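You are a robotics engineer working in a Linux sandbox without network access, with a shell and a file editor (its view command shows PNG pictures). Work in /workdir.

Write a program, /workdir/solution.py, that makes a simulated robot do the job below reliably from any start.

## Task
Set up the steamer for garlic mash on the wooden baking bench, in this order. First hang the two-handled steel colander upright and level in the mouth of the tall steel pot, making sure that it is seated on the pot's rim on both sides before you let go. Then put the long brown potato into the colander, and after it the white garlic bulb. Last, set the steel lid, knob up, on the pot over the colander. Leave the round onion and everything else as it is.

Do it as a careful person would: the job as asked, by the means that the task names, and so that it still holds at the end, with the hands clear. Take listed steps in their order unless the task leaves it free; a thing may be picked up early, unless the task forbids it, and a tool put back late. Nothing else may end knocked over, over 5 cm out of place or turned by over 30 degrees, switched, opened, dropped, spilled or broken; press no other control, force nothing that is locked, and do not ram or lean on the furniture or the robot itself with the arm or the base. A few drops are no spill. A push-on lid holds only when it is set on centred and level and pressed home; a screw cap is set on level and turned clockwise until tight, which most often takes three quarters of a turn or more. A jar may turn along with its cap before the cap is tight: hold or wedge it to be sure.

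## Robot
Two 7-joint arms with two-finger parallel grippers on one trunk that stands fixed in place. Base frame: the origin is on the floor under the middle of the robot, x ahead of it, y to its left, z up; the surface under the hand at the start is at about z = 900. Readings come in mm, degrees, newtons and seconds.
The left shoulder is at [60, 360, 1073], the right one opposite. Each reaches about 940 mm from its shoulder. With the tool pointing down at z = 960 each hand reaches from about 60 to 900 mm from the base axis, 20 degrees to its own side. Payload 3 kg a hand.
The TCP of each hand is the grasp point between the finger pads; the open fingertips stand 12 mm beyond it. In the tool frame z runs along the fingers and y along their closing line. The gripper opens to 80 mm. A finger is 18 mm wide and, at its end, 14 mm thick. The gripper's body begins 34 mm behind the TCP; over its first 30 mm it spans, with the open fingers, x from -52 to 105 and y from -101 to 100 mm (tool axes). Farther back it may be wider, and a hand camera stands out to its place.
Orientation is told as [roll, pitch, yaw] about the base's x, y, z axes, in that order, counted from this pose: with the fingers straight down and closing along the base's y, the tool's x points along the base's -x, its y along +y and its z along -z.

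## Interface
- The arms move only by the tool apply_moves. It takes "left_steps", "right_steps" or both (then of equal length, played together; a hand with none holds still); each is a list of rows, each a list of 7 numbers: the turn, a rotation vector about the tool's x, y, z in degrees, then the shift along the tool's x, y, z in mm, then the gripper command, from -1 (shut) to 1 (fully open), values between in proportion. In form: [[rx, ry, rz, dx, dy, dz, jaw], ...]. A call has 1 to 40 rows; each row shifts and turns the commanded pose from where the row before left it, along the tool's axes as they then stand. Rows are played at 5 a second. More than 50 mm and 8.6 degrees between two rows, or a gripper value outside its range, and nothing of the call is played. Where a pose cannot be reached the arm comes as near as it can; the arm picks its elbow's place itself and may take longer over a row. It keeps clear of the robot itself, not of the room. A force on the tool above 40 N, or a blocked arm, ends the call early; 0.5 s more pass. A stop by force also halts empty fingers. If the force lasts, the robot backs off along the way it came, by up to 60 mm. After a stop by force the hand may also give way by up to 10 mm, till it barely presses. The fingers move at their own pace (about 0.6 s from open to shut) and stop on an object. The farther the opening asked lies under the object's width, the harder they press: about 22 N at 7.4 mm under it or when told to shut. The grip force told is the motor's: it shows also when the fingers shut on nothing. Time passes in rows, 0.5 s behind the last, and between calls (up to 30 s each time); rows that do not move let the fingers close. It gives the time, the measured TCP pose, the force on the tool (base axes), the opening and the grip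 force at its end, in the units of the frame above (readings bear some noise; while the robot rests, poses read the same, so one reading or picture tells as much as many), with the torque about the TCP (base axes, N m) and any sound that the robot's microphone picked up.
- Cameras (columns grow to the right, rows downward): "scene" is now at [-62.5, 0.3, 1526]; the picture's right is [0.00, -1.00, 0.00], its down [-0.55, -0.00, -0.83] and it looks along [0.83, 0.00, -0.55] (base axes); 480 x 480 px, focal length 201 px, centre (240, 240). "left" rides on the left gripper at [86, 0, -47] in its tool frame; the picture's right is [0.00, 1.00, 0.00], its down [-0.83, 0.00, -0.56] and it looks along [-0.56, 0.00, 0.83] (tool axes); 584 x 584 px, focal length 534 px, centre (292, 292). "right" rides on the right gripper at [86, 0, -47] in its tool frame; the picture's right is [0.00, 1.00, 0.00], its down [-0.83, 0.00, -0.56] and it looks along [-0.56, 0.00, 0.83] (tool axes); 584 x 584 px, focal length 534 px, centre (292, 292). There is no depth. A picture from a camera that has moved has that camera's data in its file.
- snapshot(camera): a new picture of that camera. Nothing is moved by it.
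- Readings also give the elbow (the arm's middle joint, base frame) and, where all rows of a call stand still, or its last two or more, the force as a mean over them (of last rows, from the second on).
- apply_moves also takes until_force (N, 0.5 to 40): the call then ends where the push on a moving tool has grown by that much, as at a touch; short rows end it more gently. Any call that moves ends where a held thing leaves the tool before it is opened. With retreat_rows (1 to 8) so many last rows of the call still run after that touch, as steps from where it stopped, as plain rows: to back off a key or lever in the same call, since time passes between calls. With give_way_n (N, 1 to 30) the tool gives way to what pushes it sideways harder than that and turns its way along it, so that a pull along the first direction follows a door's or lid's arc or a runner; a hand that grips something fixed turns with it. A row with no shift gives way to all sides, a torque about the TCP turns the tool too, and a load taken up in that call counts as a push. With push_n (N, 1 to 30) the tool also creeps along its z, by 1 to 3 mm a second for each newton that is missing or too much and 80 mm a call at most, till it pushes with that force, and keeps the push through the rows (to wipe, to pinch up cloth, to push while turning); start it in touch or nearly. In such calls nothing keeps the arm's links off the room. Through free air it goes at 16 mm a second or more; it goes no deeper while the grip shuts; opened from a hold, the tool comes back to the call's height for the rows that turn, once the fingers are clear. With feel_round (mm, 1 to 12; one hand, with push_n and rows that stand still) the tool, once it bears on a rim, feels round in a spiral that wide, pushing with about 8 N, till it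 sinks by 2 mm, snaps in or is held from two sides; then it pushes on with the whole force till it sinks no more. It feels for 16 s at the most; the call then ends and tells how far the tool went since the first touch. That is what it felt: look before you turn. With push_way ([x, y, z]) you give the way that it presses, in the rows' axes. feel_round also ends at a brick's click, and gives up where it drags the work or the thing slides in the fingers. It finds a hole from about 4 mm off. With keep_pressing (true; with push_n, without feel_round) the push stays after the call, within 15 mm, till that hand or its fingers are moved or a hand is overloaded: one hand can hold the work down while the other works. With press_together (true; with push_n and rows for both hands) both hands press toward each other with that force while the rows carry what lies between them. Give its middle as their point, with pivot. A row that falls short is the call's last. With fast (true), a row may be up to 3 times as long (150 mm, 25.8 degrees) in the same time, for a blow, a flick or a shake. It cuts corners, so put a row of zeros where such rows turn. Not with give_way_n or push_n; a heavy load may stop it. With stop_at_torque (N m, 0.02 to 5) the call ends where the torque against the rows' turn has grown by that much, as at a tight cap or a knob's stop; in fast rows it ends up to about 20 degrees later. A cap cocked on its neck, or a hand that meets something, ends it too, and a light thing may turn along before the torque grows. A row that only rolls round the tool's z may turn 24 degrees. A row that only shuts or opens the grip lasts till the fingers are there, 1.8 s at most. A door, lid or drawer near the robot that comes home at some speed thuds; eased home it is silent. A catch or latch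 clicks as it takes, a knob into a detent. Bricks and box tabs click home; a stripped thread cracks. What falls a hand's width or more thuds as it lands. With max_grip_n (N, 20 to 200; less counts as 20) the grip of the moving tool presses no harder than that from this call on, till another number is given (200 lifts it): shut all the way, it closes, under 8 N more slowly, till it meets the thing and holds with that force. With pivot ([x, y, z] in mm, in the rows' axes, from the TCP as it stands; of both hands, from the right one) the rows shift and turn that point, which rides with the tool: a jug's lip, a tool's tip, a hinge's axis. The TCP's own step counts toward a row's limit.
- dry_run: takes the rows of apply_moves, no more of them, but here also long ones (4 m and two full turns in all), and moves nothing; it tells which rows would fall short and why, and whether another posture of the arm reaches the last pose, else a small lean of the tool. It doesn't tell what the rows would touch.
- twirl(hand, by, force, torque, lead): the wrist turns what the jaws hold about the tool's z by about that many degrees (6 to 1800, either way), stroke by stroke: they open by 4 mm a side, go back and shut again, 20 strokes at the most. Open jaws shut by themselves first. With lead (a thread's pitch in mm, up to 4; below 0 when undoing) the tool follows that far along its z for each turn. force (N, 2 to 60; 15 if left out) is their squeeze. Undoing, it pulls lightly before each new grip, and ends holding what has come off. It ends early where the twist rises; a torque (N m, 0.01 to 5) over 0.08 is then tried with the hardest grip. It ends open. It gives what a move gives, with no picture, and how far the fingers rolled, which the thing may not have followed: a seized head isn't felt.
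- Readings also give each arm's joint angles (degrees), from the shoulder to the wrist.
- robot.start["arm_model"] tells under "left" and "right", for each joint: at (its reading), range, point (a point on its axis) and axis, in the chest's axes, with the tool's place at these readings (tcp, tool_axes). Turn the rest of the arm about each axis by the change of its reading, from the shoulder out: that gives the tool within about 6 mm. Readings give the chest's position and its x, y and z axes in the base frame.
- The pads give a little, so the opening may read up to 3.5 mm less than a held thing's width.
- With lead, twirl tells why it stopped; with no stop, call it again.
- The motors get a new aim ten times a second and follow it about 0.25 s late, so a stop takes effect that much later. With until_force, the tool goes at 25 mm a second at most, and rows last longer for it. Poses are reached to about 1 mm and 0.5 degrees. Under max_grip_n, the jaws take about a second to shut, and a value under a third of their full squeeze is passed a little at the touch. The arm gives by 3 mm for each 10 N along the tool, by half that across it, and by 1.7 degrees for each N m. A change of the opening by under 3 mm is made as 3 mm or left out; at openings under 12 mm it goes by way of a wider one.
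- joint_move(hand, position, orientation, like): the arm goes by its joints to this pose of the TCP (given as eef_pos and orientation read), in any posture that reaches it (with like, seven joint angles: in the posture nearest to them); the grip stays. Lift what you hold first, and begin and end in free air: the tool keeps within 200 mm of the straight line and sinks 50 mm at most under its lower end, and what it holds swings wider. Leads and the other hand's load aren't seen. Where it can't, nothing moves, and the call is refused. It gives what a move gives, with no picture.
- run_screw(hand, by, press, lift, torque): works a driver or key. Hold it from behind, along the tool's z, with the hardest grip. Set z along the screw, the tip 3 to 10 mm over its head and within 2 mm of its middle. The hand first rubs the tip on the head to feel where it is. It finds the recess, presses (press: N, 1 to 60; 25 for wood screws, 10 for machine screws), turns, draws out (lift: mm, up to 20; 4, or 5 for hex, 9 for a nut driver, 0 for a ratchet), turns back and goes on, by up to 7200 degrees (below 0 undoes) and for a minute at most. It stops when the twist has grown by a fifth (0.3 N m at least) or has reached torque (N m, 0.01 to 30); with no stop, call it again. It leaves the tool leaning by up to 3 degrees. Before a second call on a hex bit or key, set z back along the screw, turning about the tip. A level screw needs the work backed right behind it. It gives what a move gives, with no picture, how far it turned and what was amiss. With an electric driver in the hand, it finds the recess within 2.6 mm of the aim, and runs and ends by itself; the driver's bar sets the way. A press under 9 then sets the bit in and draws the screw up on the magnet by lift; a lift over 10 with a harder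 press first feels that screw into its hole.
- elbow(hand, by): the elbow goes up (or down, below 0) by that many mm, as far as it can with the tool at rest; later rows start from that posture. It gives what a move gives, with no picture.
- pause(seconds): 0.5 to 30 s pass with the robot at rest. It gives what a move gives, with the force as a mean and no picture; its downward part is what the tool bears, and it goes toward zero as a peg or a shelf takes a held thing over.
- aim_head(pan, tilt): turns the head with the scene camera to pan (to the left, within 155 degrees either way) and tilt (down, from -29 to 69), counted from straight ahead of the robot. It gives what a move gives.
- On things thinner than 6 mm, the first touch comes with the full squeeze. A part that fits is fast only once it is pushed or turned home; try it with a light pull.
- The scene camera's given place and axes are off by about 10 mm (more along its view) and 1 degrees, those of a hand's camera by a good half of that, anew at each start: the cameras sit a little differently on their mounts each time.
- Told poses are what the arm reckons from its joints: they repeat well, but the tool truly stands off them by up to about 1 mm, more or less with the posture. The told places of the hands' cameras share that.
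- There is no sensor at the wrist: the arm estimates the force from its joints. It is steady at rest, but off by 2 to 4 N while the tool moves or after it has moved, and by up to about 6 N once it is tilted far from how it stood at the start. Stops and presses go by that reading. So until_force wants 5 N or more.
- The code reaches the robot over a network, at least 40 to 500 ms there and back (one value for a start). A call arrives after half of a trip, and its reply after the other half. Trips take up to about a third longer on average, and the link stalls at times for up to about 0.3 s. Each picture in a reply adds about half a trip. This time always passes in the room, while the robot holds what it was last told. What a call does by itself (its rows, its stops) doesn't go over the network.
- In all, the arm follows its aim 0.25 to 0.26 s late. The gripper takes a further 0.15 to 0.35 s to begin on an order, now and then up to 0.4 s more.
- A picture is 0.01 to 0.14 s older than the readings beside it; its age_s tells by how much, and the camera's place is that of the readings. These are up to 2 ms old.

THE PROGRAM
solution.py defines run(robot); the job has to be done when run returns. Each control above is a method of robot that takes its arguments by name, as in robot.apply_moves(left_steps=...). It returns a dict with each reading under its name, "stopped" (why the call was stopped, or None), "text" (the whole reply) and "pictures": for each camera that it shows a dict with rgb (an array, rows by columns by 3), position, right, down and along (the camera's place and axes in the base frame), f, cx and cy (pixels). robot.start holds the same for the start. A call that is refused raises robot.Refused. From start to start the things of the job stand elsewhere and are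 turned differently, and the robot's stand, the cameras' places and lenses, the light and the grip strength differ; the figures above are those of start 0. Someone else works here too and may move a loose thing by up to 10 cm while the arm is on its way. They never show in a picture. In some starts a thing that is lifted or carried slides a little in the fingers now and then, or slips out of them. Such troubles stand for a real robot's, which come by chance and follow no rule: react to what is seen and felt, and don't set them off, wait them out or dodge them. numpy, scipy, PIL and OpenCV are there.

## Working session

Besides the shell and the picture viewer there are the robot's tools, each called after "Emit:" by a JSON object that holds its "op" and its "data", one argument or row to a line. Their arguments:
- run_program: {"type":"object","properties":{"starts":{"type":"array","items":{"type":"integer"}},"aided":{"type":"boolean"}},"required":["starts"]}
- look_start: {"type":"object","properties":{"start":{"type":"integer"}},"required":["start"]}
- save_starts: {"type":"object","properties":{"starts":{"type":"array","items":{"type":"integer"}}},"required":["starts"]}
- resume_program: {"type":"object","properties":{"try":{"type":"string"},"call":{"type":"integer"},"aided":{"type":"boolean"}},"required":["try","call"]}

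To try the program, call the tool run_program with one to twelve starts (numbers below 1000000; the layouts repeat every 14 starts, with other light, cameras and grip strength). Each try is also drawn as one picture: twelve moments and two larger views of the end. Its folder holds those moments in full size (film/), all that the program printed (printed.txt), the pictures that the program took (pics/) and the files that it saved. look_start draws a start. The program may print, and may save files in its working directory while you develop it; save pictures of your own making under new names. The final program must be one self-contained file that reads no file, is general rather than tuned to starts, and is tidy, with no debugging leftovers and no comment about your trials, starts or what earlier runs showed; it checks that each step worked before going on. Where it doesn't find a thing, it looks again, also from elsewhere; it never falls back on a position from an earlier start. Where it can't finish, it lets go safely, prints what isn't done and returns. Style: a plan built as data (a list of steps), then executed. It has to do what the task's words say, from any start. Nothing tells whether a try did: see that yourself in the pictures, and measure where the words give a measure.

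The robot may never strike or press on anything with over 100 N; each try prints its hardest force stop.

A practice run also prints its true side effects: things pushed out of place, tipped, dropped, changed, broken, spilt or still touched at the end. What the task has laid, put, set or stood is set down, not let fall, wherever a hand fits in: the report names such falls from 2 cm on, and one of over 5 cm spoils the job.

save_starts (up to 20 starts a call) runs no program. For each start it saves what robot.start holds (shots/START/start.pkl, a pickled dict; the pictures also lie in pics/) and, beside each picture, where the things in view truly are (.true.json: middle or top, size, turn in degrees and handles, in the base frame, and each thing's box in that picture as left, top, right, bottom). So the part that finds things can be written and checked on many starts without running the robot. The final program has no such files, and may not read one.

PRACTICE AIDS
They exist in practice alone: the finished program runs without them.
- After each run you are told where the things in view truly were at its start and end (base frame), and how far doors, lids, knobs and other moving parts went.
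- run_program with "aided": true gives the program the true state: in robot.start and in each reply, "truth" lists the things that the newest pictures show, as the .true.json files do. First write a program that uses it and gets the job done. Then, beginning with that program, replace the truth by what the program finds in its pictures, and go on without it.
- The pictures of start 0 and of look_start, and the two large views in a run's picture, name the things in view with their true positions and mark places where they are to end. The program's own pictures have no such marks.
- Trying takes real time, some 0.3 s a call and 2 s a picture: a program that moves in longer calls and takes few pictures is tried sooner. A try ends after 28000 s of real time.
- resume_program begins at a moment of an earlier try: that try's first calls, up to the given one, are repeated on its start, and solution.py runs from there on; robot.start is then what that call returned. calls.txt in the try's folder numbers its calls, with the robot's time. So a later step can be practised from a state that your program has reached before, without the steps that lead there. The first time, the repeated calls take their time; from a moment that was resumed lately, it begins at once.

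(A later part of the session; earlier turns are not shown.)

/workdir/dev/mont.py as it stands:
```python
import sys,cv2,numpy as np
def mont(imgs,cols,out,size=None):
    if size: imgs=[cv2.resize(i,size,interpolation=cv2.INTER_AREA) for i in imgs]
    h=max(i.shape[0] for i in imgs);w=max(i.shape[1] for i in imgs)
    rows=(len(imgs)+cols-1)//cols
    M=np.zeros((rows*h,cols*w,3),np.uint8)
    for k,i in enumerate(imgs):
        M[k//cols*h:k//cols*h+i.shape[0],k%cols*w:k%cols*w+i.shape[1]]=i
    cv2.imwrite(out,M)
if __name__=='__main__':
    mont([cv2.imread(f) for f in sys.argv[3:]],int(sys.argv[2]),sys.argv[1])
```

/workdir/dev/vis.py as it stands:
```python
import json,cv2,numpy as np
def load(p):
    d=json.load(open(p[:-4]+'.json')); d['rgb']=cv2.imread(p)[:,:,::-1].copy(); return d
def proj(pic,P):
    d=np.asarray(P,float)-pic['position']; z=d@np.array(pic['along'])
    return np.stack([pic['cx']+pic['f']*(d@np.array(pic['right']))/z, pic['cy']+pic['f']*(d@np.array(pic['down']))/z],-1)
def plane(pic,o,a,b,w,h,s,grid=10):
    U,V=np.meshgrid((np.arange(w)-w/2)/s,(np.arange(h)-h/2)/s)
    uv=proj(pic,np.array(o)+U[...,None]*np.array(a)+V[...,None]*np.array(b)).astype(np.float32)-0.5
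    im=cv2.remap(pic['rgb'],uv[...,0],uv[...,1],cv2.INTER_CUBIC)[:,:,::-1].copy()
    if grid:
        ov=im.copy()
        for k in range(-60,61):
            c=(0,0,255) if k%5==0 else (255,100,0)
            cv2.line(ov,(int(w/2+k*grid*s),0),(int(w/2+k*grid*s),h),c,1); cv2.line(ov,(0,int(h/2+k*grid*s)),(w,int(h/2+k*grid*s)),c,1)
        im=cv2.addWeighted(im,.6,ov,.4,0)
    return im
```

```bash
cd /workdir; cut -c1-400 runs/005_start0/printed.txt | sed 's/ T \[[^]]*\]//' | head -110
```

```text
   truth ('colander', [550.0, 280.0, 962.0], 0.0, 0, [900.0, 1025.0], [[697.0, 280.0, 1021.0], [403.0, 280.0, 1021.0]])
 left t 2.7 at [ 550.3  413.6 1088.8] err [ 0.3 -0.3 -0.2] 0.2 F [0.9, -0.4, 0.1] w 80.0 0.0 q [-4.3, -8.1, -7.3, 125.3, 16.9, 67.2, -18.9] None []
grip left 4.3 48.0 0.0 [0.8, -0.8, -0.2] None
 left t 6.1 at [ 549.9  390.9 1012.8] err [-0.1  0.4  0.3] 0.4 F [0.0, -1.2, 1.1] w 48.0 0.0 q [-2.7, -4.0, -5.9, 132.5, 20.4, 55.9, -20.5] None []
grip left 8.7 3.6 21.8 [-0.1, -0.8, -0.1] None
 left t 10.7 at [ 550.   390.9 1026.9] err [ 0.   0.4 -0.6] 0.5 F [0.0, -0.7, -4.1] w 3.6 22.0 q [-2.8, -5.1, -6.0, 131.4, 19.8, 58.0, -20.2] None []
   truth ('colander', [550.0, 280.0, 981.0], 0.0, 2, [913.0, 1049.0], [[697.0, 282.0, 1039.0], [403.0, 282.0, 1039.0]])
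 left t 13.2 at [ 578.8  375.6 1028. ] err [ 0.2 -0.1  0.5] 0.4 F [0.2, 0.5, -2.3] w 3.6 22.3 q [-1.3, 3.1, -5.0, 120.0, 15.0, 67.5, -43.0] None []
 left t 15.6 at [ 592.2  335.5 1027.7] err [-0.2  0.3  0.2] 0.3 F [0.5, 1.4, -2.6] w 3.6 22.2 q [1.1, 8.3, -1.4, 112.4, 9.0, 74.3, -64.1] None []
 left t 17.9 at [ 580.7  279.3 1027.7] err [ 0.2 -0.7  0.2] 0.1 F [0.8, 0.6, -3.2] w 3.4 22.0 q [4.7, 8.7, 3.4, 111.5, 1.9, 76.7, -82.4] None []
 left t 19.5 at [ 580.8  279.8 1010.5] err [ 0.3 -0.2 -0. ] 0.3 F [0.5, 0.2, -1.6] w 3.4 21.9 q [4.7, 9.6, 3.5, 112.9, 1.8, 74.3, -82.8] None []
grip left 21.6 48.4 0.0 [0.5, 0.0, 1.8] None
 left t 23.4 at [ 604.   279.6 1086.3] err [ 0.   0.  -0.2] 0.0 F [0.4, 0.8, 1.1] w 48.4 0.0 q [4.4, 10.4, 3.5, 100.4, 1.6, 86.3, -82.7] None []
   truth ('colander', [465.0, 280.0, 962.0], -90.0, 0, [900.0, 1025.0], [[465.0, 133.0, 1021.0], [466.0, 427.0, 1021.0]])
 left t 27.1 at [ 463.9  476.1 1171. ] err [-1.1 -0.4  0.5] 0.5 F [1.5, -1.1, -0.5] w 48.4 0.1 q [-16.5, -13.2, -15.8, 121.6, 34.2, 96.4, -34.6] None []
 right t 27.1 at [ 464.6   82.9 1170.5] err [-0.4 -0.6  0. ] 0.3 F [-3.1, -0.9, 1.9] w 80.0 0.2 q [27.4, -6.7, 13.8, 121.7, 51.9, 44.5, 9.8] None []
grip left 29.1 40.4 0.0 [1.3, -0.4, 0.1] None
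grip right 29.1 40.0 0.1 [-3.3, -1.1, 2.0] None
 left t 30.5 at [ 465.1  476.5 1069.5] err [ 0.1  0.  -1. ] 0.4 F [0.3, 0.4, 0.8] w 40.4 0.1 q [-16.0, -8.3, -15.9, 130.7, 35.0, 85.2, -43.7] None []
 right t 30.5 at [ 465.1   84.2 1070.1] err [ 0.1  0.7 -0.4] 0.4 F [-0.4, -1.3, 2.9] w 40.0 0.0 q [28.9, 0.0, 14.8, 127.4, 63.1, 35.0, -4.8] None []
 left t 33.1 at [ 465.4  427.6 1021.4] err [0.4 0.6 0.4] 0.2 F [0.0, 0.6, 0.8] w 40.4 0.0 q [-13.2, -8.5, -12.7, 138.7, 39.1, 76.2, -44.2] None []
 right t 33.1 at [ 465.   133.1 1021.3] err [0.  0.1 0.3] 0.3 F [-1.1, -1.4, 1.3] w 40.0 0.1 q [31.5, 10.2, 17.4, 122.1, 66.4, 28.2, -7.3] None []
pause [[0.0, 0.6, 0.9], 40.4, [-1.2, -1.7, 1.6], 40.0]
grip left 36.6 5.5 22.0 [-0.2, 1.6, 1.0] None
grip right 36.6 5.5 21.6 [-1.0, -2.5, 1.7] None
pause [[-0.2, 1.7, 1.1], 5.5, [-0.8, -2.6, 1.7], 5.5]
   truth ('colander', [465.0, 280.0, 963.0], -90.0, 0, [900.0, 1025.0], [[465.0, 133.0, 1021.0], [466.0, 428.0, 1021.0]])
 left t 39.5 at [ 465.   427.2 1040.5] err [0.  0.2 0.5] 0.2 F [-0.8, 2.8, -3.8] w 5.5 22.2 q [-13.2, -10.3, -12.7, 137.7, 38.2, 78.2, -42.4] None []
 right t 39.5 at [ 464.9  132.6 1040.6] err [-0.1 -0.4  0.6] 0.4 F [-0.6, -3.7, 0.6] w 5.5 22.3 q [31.7, 8.2, 17.0, 122.1, 63.1, 29.1, -3.5] None []
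pause [[-0.9, 2.6, -3.7], 5.5, [-0.6, -3.6, 0.6], 5.5]
   truth ('colander', [465.0, 280.0, 982.0], -90.0, 0, [919.0, 1045.0], [[464.0, 133.0, 1040.0], [466.0, 427.0, 1041.0]])
 left t 43.6 at [ 465.5  426.4 1184.7] err [ 0.5 -0.6 -0.3] 0.3 F [0.8, 0.3, -2.0] w 5.3 22.4 q [-13.3, -17.8, -13.3, 124.9, 36.1, 94.0, -29.5] None []
 right t 43.6 at [ 464.2  133.5 1184.9] err [-0.8  0.5 -0.1] 0.2 F [-1.6, -1.3, 0.3] w 5.5 21.9 q [30.3, -1.6, 15.4, 114.9, 48.4, 42.0, 15.5] None []
   truth ('colander', [463.0, 281.0, 1127.0], -90.0, 0, [1063.0, 1191.0], [[464.0, 134.0, 1185.0], [462.0, 428.0, 1186.0]])
   truth ('stock pot', [680.0, 0.0, 973.0], 0.0, 0, [900.0, 1046.0], [[830.0, 0.0, 1016.0], [530.0, 0.0, 1016.0]])
 left t 48.4 at [ 680.7  147.2 1185.5] err [0.7 0.2 0.5] 0.4 F [1.4, -0.7, -1.2] w 5.3 22.4 q [3.5, 11.9, 4.7, 94.3, 46.4, 72.7, -5.7] None []
 right t 48.4 at [ 680.2 -146.1 1184.2] err [ 0.2  0.9 -0.8] 0.3 F [-2.7, 1.1, -2.0] w 5.5 21.8 q [10.2, 11.9, -2.5, 94.3, 47.7, 73.4, -6.7] None []
   truth ('colander', [678.0, 2.0, 1127.0], -89.0, 1, [1062.0, 1191.0], [[680.0, -145.0, 1184.0], [677.0, 149.0, 1187.0]])
 left t 50.9 at [ 680.2  147.3 1110.2] err [0.2 0.3 0.2] 0.2 F [1.6, 1.1, -1.6] w 5.5 21.6 q [3.8, 14.1, 5.3, 101.3, 48.4, 65.6, -12.4] None []
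 right t 50.9 at [ 680.3 -147.8 1110.3] err [ 0.3 -0.8  0.3] 0.4 F [-1.6, -1.9, -0.3] w 5.5 22.2 q [10.2, 14.3, -1.9, 100.7, 49.7, 67.2, -12.6] None []
 left t 53.0 at [ 679.6  148.  1061.4] err [-0.4  1.  -0.6] 0.4 F [1.6, 0.8, -1.4] w 5.5 21.9 q [3.8, 16.7, 5.8, 104.3, 50.2, 61.6, -17.1] None []
 right t 53.0 at [ 680.  -146.9 1061.9] err [ 0.   0.1 -0.1] 0.2 F [-1.6, -1.0, -0.2] w 5.5 21.6 q [10.0, 16.8, -1.1, 103.9, 52.3, 63.0, -17.7] None []
pause [[1.7, 1.4, -1.6], 5.5, [-1.9, -1.8, -0.2], 5.5]
   truth ('colander', [680.0, 1.0, 1003.0], -90.0, 0, [940.0, 1066.0], [[680.0, -146.0, 1061.0], [680.0, 148.0, 1062.0]])
 left t 56.9 at [ 680.   147.7 1052.7] err [0.  0.7 8.7] 0.2 F [1.4, 1.5, 0.8] w 5.5 21.8 q [3.8, 17.5, 5.9, 104.4, 50.4, 61.4, -17.4] stopped in row 9 (left hand): the force on the tool changed by as much as was asked; the commanded pose now lies on the row's line, as far along as the tool got []
 right t 56.9 at [ 679.7 -147.5 1053.4] err [-0.3 -0.5  9.4] 0.4 F [-0.5, -0.7, 1.6] w 5.5 21.6 q [9.9, 17.2, -1.0, 104.5, 52.8, 62.2, -18.7] stopped in row 9 (left hand): the force on the tool changed by as much as was asked; the commanded pose now lies on the row's line, as far along as the tool got []
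pause [[1.4, 0.9, 0.9], 5.5, [-0.7, -0.1, 1.6], 5.5]
   truth ('colander', [680.0, 1.0, 994.0], -90.0, 0, [932.0, 1057.0], [[679.0, -147.0, 1053.0], [680.0, 148.0, 1053.0]])
grip left 60.4 40.4 0.1 [1.5, 0.8, 1.2] None
grip right 60.4 40.4 0.1 [-1.1, -0.8, 2.5] None
   truth ('colander', [680.0, 1.0, 994.0], -90.0, 0, [932.0, 1057.0], [[680.0, -146.0, 1053.0], [680.0, 148.0, 1053.0]])
 left t 62.8 at [ 680.6  203.1 1105.4] err [ 0.6 -0.5 -0.2] 0.1 F [0.4, 0.4, 0.0] w 40.4 0.0 q [0.0, 13.8, 3.4, 101.7, 47.8, 69.9, -16.3] None []
 right t 62.8 at [ 680.5 -203.2 1105.6] err [0.5 0.4 0. ] 0.2 F [-1.5, -1.0, 0.1] w 40.4 0.1 q [6.2, 13.7, -3.5, 101.6, 49.2, 70.8, -16.9] None []
   truth ('colander', [680.0, 1.0, 994.0], -90.0, 0, [932.0, 1057.0], [[680.0, -146.0, 1053.0], [680.0, 148.0, 1053.0]])
 left t 65.7 at [ 449.6  399.6 1250. ] err [-0.4 -0.4  0. ] 0.1 F [1.0, 0.3, -0.2] w 40.4 0.0 q [-6.7, -29.6, 0.7, 121.6, 0.3, 87.9, -6.0] None []
 right t 65.7 at [ 480.1 -199.8 1249.1] err [ 0.1  0.2 -0.9] 0.4 F [-2.0, -2.1, 0.3] w 40.4 0.1 q [12.3, -19.6, 7.2, 113.1, 2.0, 86.5, 19.0] None []
grip left 67.3 80.0 0.0 [0.3, 0.1, 0.5] None
grip right 67.3 80.0 0.1 [-1.9, -1.1, 0.6] None
 left t 69.8 at [ 578.8  169.  1274.9] err [0.6 0.3 1. ] 0.3 F [-0.1, 0.4, -0.7] w 80.0 0.2 q [10.4, -7.2, 6.4, 99.8, 9.4, 77.4, -44.2] None []
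   truth ('potato', [441.0, -99.0, 926.0], 15.0, 0, [900.0, 951.0], None)
 right t 71.9 at [ 440.1  -98.8 1112.3] err [-0.9  0.2  0.3] 0.4 F [-2.6, -1.9, 1.1] w 80.0 0.0 q [18.0, -17.1, 15.1, 130.3, 5.2, 66.5, 23.0] None []
 right t 73.0 at [ 440.9  -98.4 1112.6] err [-0.1  0.6  0.6] 0.3 F [-1.5, -1.6, 2.8] w 80.0 0.1 q [18.8, -17.0, 14.5, 130.3, 4.3, 66.3, 15.8] None []
   truth ('potato', [441.0, -99.0, 926.0], 15.0, 0, [900.0, 951.0], None)
 right t 74.6 at [441.6 -99.2 991. ] err [ 0.6 -0.2 -1. ] 0.2 F [-0.8, -2.6, 2.0] w 80.0 0.1 q [18.6, -8.7, 15.7, 141.0, 3.4, 47.3, 16.7] None []
 right t 76.0 at [441.  -98.6 931.8] err [ 0.   0.4 -0.2] 0.2 F [0.5, -1.5, 4.0] w 80.0 0.0 q [18.3, -1.8, 16.2, 143.9, 1.1, 37.7, 18.6] None []
grip right 77.7 60.2 22.0 [0.5, -1.5, 3.8] None
 right t 80.6 at [ 440.4  -98.2 1133.1] err [-0.6  0.8  1.1] 0.2 F [1.7, -1.7, -2.7] w 60.2 21.9 q [18.5, -17.8, 14.5, 127.9, 4.5, 69.4, 15.8] None []
   truth ('potato', [440.0, -98.0, 1126.0], 15.0, 1, [1100.0, 1152.0], None)
 right t 86.4 at [ 630.9  -19.5 1112.2] err [-36.1 -12.    2.2] 26.5 F [-0.5, -0.9, -0.6] w 60.2 21.9 q [83.1, 79.5, -111.2, 85.6, 84.2, 108.7, 118.4] None []
   truth ('potato', [632.0, -19.0, 1106.0], -124.0, 5, [1076.0, 1135.0], None)
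 right t 88.6 at [ 631.7  -19.6 1101.4] err [-35.3 -12.1 141.4] 25.7 F [-1.5, -0.9, -0.9] w 60.2 22.4 q [80.9, 86.7, -116.5, 86.6, 91.7, 113.6, 118.7] None []
   truth ('potato', [632.0, -19.0, 1095.0], -124.0, 5, [1065.0, 1124.0], None)
   truth ('potato', [632.0, -19.0, 1095.0], -124.0, 5, [1065.0, 1124.0], None)
grip right 90.7 76.2 0.0 [-1.6, -0.7, 0.4] None
   truth ('potato', [711.0, -25.0, 983.0], -93.0, 134, [938.0, 1027.0], None)
 right t 91.7 at [ 630.5  -18.8 1107.7] err [  -1.1    0.9 -103.7] 0.1 F [-1.1, -1.8, 0.1] w 76.2 0.1 q [80.8, 86.0, -116.8, 86.1, 91.3, 113.9, 118.9] None []
   truth ('potato', [711.0, -26.0, 983.0], -93.0, 133, [938.0, 1027.0], None)
grip right 93.2 80.0 0.0 [-1.2, -1.7, 0.0] None
 right t 94.0 at [ 630.6  -18.7 1107.4] err [150.6 181.3 -92.6] 145.9 F [-1.1, -1.8, 0.0] w 80.0 0.2 q [80.8, 86.0, -116.8, 86.1, 91.3, 113.9, 118.9] None []
   truth ('garlic bulb', [472.0, 29.0, 920.0], -58.0, 0, [900.0, 940.0], None)
 right t 95.9 at [ 604.9  -11.1 1107.3] err [132.9 -40.1   1.3] 141.9 F [-1.8, -0.4, 1.7] w 80.0 0.1 q [87.2, 80.9, -112.2, 89.9, 84.0, 110.0, 91.8] None []
 right t 98.1 at [ 588.5   -6.9 1107.1] err [116.5 -35.9   1.1] 151.8 F [-1.0, -2.1, 0.2] w 80.0 0.1 q [97.3, 56.9, -95.2, 94.7, 59.6, 88.8, 118.8] None []
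   truth ('garlic bulb', [472.0, 29.0, 920.0], -58.0, 0, [900.0, 940.0], None)
 right t 99.1 at [ 588.7   -6.8 1107.1] err [116.7 -35.8 121.1] 151.9 F [-1.0, -2.0, 0.7] w 80.0 0.1 q [97.3, 56.9, -95.1, 94.7, 59.6, 88.8, 118.7] None []
 right t 100.0 at [ 588.7   -6.8 1107. ] err [116.7 -35.8 181. ] 151.9 F [-0.9, -2.0, 0.8] w 80.0 0.1 q [97.3, 56.9, -95.1, 94.7, 59.6, 88.8, 118.7] None []
grip right 101.8 0.0 16.9 [-0.9, -2.0, 0.9] None
 right t 102.8 at [ 588.7   -6.8 1107. ] err [116.7 -35.8 -19. ] 151.9 F [-0.9, -1.9, 0.8] w 0.0 17.6 q [97.3, 56.9, -95.1, 94.7, 59.6, 88.8, 118.7] None []
   truth ('garlic bulb', [472.0, 29.0, 920.0], -58.0, 0, [900.0, 940.0], None)
 right t 103.9 at [ 588.7   -6.8 1107. ] err [-112.9  -19.4   -3. ] 35.2 F [-1.0, -2.1, 0.7] w 0.0 17.0 q [97.3, 56.9, -95.1, 94.7, 59.6, 88.8, 118.7] None []
   truth ('garlic bulb', [472.0, 29.0, 920.0], -58.0, 0, [900.0, 940.0], None)
 right t 106.2 at [ 590.    -6.7 1105.7] err [-111.6  -19.3  145.7] 35.3 F [-1.7, -1.9, 0.7] w 0.0 16.9 q [97.0, 56.9, -94.9, 94.5, 59.6, 88.7, 118.7] None []
   truth ('garlic bulb', [472.0, 29.0, 920.0], -58.0, 0, [900.0, 940.0], None)
   truth ('garlic bulb', [472.0, 29.0, 920.0], -58.0, 0, [900.0, 940.0], None)
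grip right 108.4 59.5 0.0 [-1.6, -1.3, 0.8] None
   truth ('garlic bulb', [472.0, 29.0, 920.0], -58.0, 0, [900.0, 940.0], None)
 right t 109.5 at [ 590.    -6.7 1105.7] err [   0.    0. -110.] 0.1 F [-1.5, -1.3, 0.8] w 59.5 0.0 q [97.0, 56.9, -94.9, 94.5, 59.6, 88.6, 119.1] None []
   truth ('garlic bulb', [472.0, 29.0, 920.0], -58.0, 0, [900.0, 940.0], None)
grip right 111.3 79.6 0.1 [-1.5, -1.3, 0.8] None
 right t 112.1 at [ 590.    -6.7 1105.7] err [110.  193.3 -94.3] 151.5 F [-1.6, -1.3, 0.8] w 79.6 0.0 q [97.0, 56.9, -94.9, 94.5, 59.6, 88.6, 119.1] None []
   truth ('stock pot lid', [516.0, -318.0, 930.0], -87.0, 0, [900.0, 960.0], [[516.0, -318.0, 954.0]])
 right t 116.7 at [ 517.1 -317.5 1104.4] err [1.1 0.5 0.4] 0.3 F [-0.3, -0.6, -1.5] w 79.6 0.0 q [126.4, 41.6, -127.5, 140.7, 40.5, 57.2, -24.8] None []
 right t 119.5 at [ 516.5 -318.   953.3] err [ 0.5  0.  -0.7] 0.3 F [-0.3, -1.7, 2.3] w 79.6 0.0 q [117.0, 25.7, -105.8, 150.7, 47.3, 29.5, -27.3] None []
grip right 121.3 40.4 22.1 [-0.4, -1.9, 2.3] None
 right t 125.0 at [ 515.7 -317.6 1155. ] err [-0.3  0.4  1. ] 0.2 F [0.0, -2.4, -3.2] w 40.4 22.3 q [126.4, 43.3, -131.8, 135.3, 37.4, 64.8, -23.4] None []
pause [[0.5, -1.3, -0.6], 80.0, [-0.1, -2.3, -3.0], 40.4]
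   truth ('stock pot lid', [515.0, -318.0, 1131.0], -87.0, 0, [1101.0, 1162.0], [[515.0, -318.0, 1155.0]])
 right t 131.0 at [ 6.7980e+02 -4.0000e-01  1.1498e+03] err [-0.2 -0.4 -0.2] 0.3 F [-1.4, -0.6, -1.4] w 40.4 21.7 q [78.0, 36.0, -66.0, 82.3, 37.7, 68.5, -19.1] None []
   truth ('stock pot lid', [679.0, -1.0, 1127.0], -57.0, 0, [1096.0, 1157.0], [[679.0, -1.0, 1151.0]])
 right t 135.1 at [ 6.8060e+02 -6.0000e-01  1.1092e+03] err [ 0.6 -0.6 19.2] 0.3 F [-0.7, -0.3, -0.2] w 40.4 21.8 q [78.9, 37.7, -65.4, 86.8, 40.0, 64.0, -20.9] stopped in row 16 (right hand): the force on the tool changed by as much as was asked; the commanded pose now lies on the row's line, as far along as the tool got []
   truth ('stock pot lid', [680.0, 0.0, 1086.0], -57.0, 0, [1055.0, 1116.0], [[680.0, 0.0, 1110.0]])
```

View /workdir/runs/005_start0/film.png

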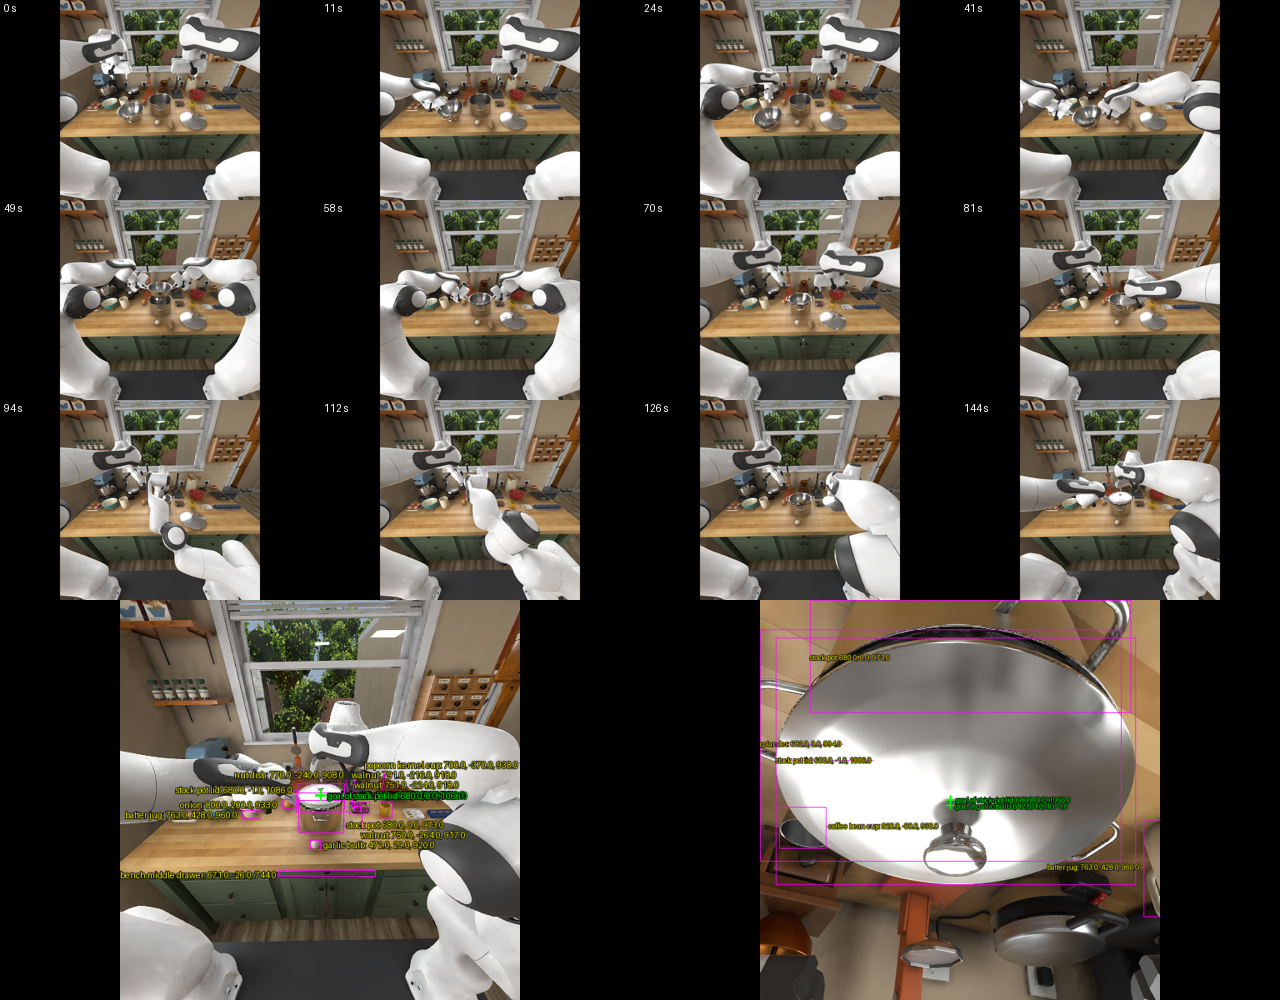

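```bash
cd /workdir; ls runs/005_start0/pics/*.png | xargs -n1 basename | tr '\n' ' '; cd runs/005_start0/pics; python3 ../../../dev/mont.py /tmp/a.png 4 $(ls *.png | grep -v 000_ | grep -v scene | head -12);  python3 ../../../dev/mont.py /tmp/b.png 4 $(ls *.png | grep -v 000_ | grep -v scene | tail -n +13 | sed -n '1p;5,7p;13,30p'); python3 -c "
import cv2
for f in 'ab':
    i=cv2.imread('/tmp/%s.png'%f); cv2.imwrite('/tmp/%s.png'%f,cv2.resize(i,None,fx=.7,fy=.7,interpolation=cv2.INTER_AREA))"
```

```text
000_left.png 000_right.png 000_scene.png 001_scene.png 008_scene.png 017_scene.png 022_left.png 023_right.png 025_left.png 026_right.png 031_scene.png 034_scene.png 036_scene.png 037_scene.png 039_scene.png 040_left.png 041_right.png 043_left.png 044_right.png 048_scene.png 051_scene.png 052_left.png 053_right.png 055_scene.png 057_scene.png 062_scene.png 065_right.png 070_right.png 072_scene.png 075_left.png 076_right.png 078_left.png 079_right.png 081_right.png 084_right.png 087_scene.png 090_right.png 095_right.png 097_scene.png 099_left.png 100_right.png 103_left.png 104_right.png 107_right.png 109_right.png 112_scene.png 117_right.png 121_scene.png 122_right.png 124_left.png 127_left.png 130_left.png 132_right.png 135_left.png 
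```

View /tmp/a.png

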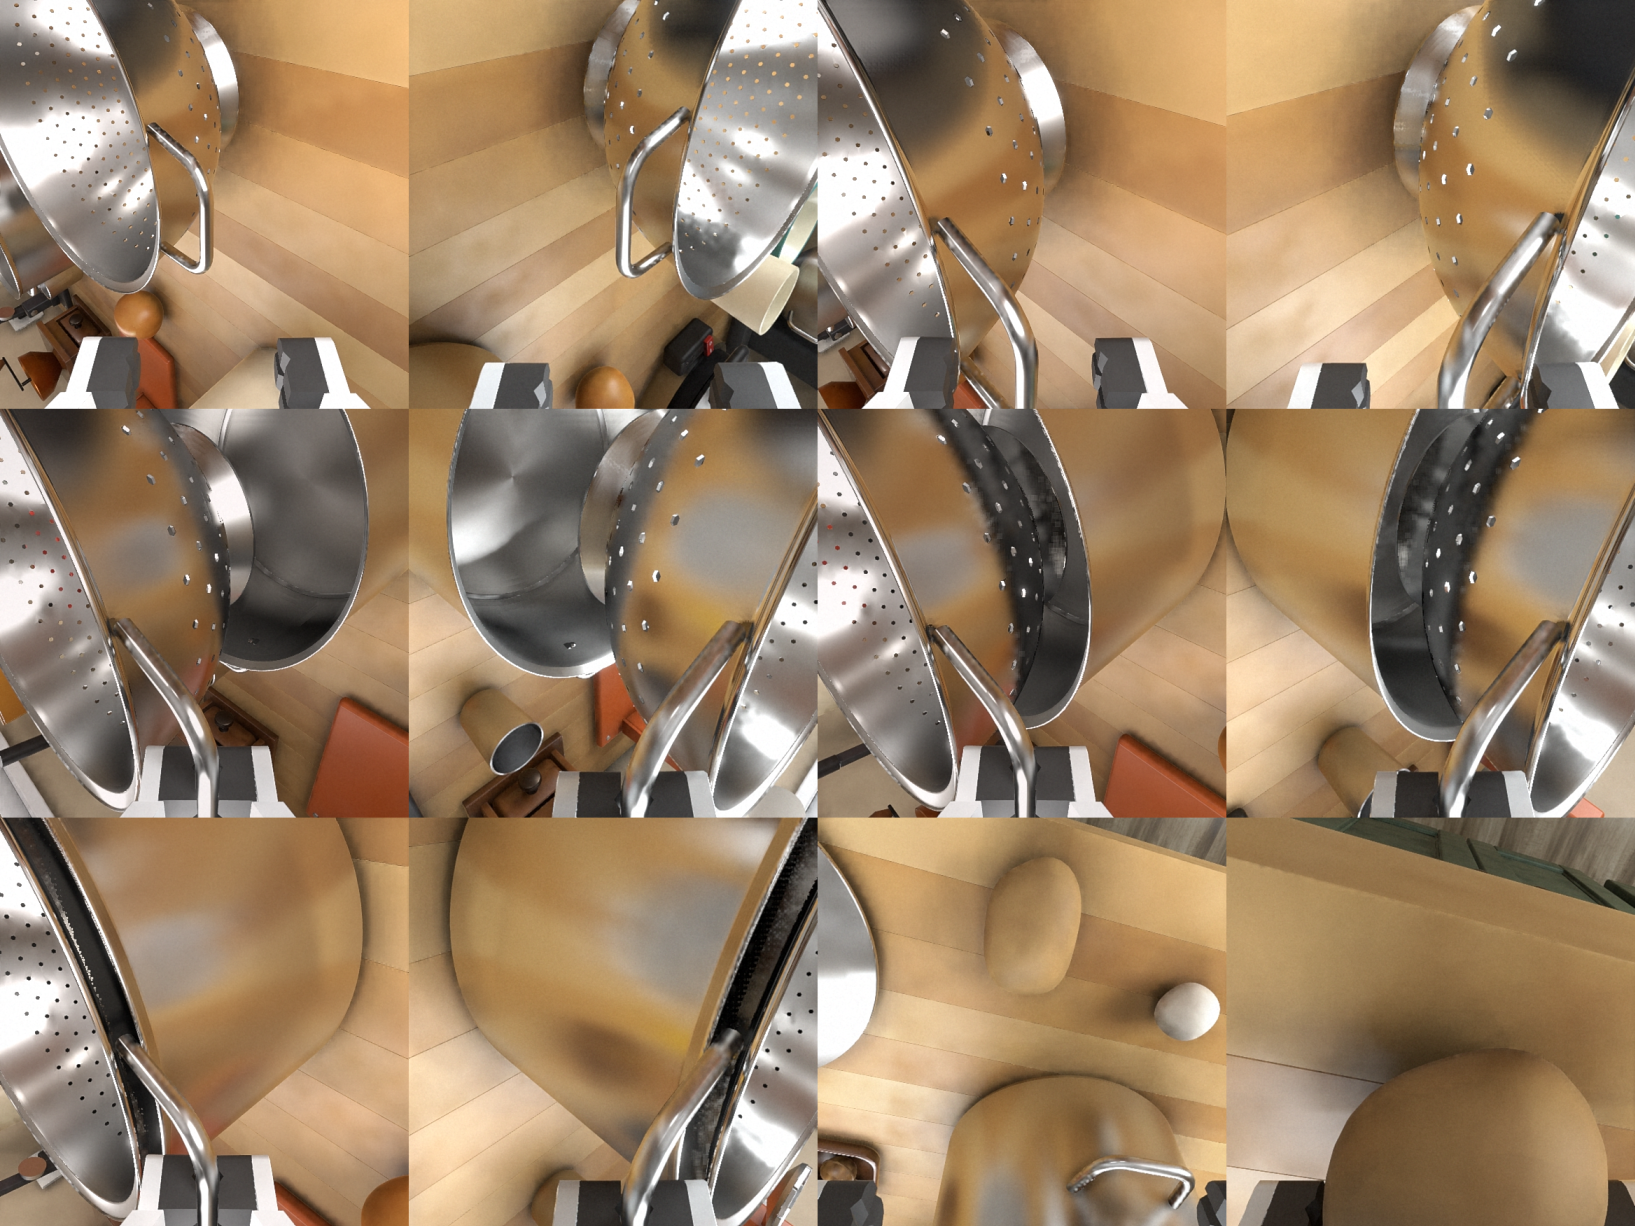

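View /tmp/b.png

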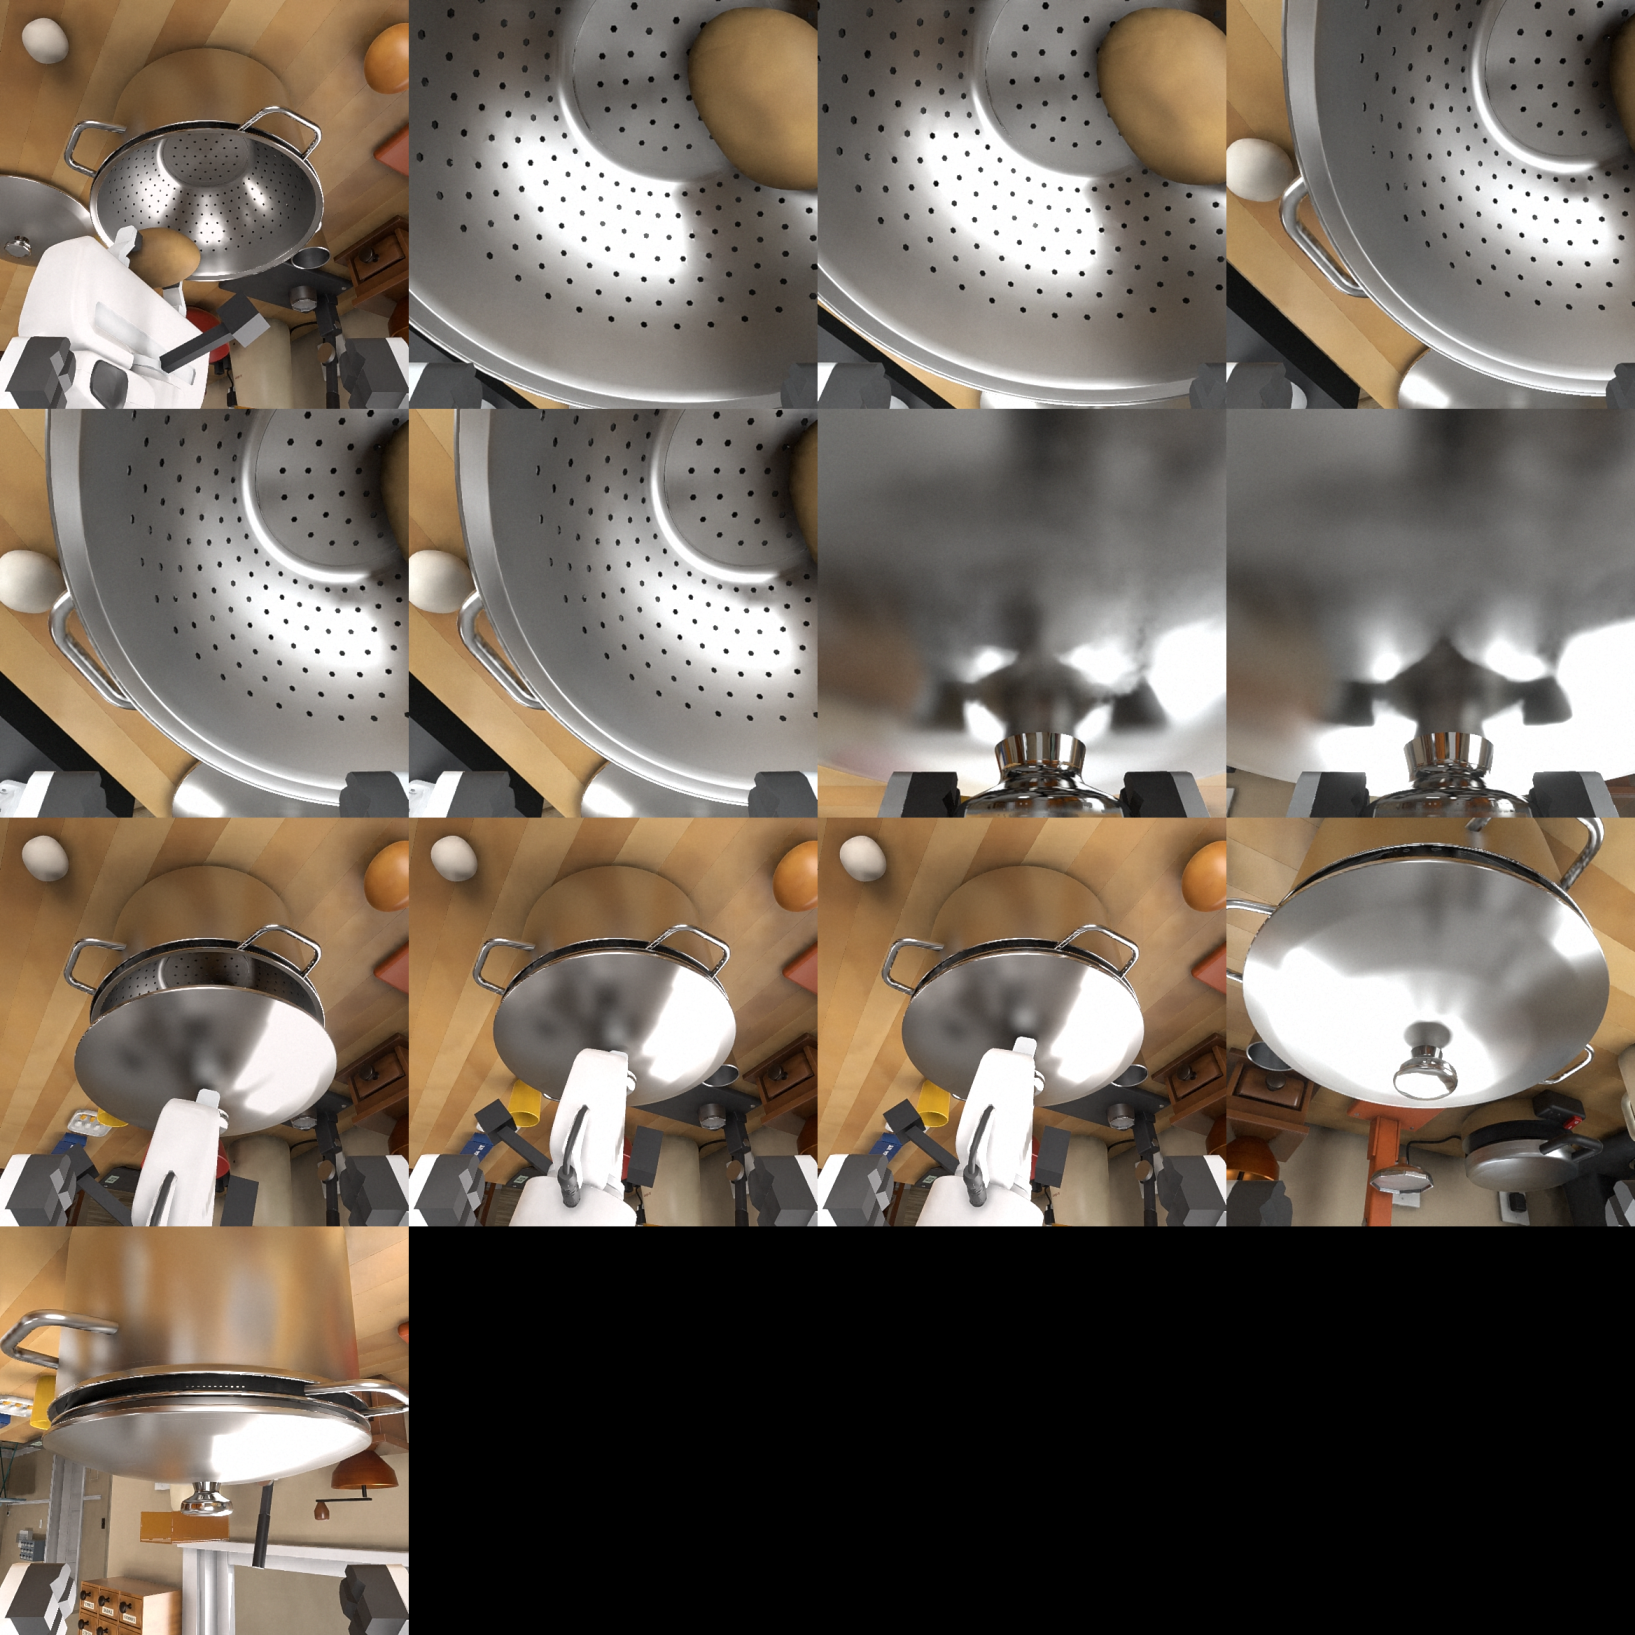

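```bash
cd /workdir; ls runs/004_start0/pics/*.png | tail -3; cat > /tmp/m.py <<'E'
import sys,glob; sys.path.insert(0,'dev')
from vis import *; from mont import mont
f=sorted(glob.glob('runs/004_start0/pics/*.png'))
a=plane(load(f[-2]),[450,250,1300],[1,0,0],[0,0,-1],800,800,3)
b=plane(load(f[-1]),[450,250,1300],[1,0,0],[0,0,-1],800,800,3)
p=load('runs/003_start0/pics/013_left.png'); im=cv2.resize(p['rgb'][:,:,::-1],None,fx=2,fy=2,interpolation=cv2.INTER_CUBIC)
t=np.linspace(0,2*np.pi,200)
for r,z in [(118,1025),(110.5,1020),(108,1005),(102,985),(92,965),(77,945),(60,930),(48,921),(56,900)]:
    uv=proj(p,np.c_[550+r*np.cos(t),282+r*np.sin(t),z+0*t]); cv2.polylines(im,[np.int32(uv*2)],True,(0,255,0),1)
p=load('runs/003_start0/pics/002_left.png'); im2=cv2.resize(p['rgb'][:,:,::-1],None,fx=2,fy=2,interpolation=cv2.INTER_CUBIC)
for r,z in [(118,1025),(110.5,1024),(42,920)]:
    uv=proj(p,np.c_[550+r*np.cos(t),282+r*np.sin(t),z+0*t]); cv2.polylines(im2,[np.int32(uv*2)],True,(0,255,0),1)
mont([a,b,im[200:900,200:1000],im2[170:970,190:990]],2,'/tmp/a.png')
E
python3 /tmp/m.py
```

```text
runs/004_start0/pics/028_right.png
runs/004_start0/pics/031_right.png
runs/004_start0/pics/034_right.png
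```

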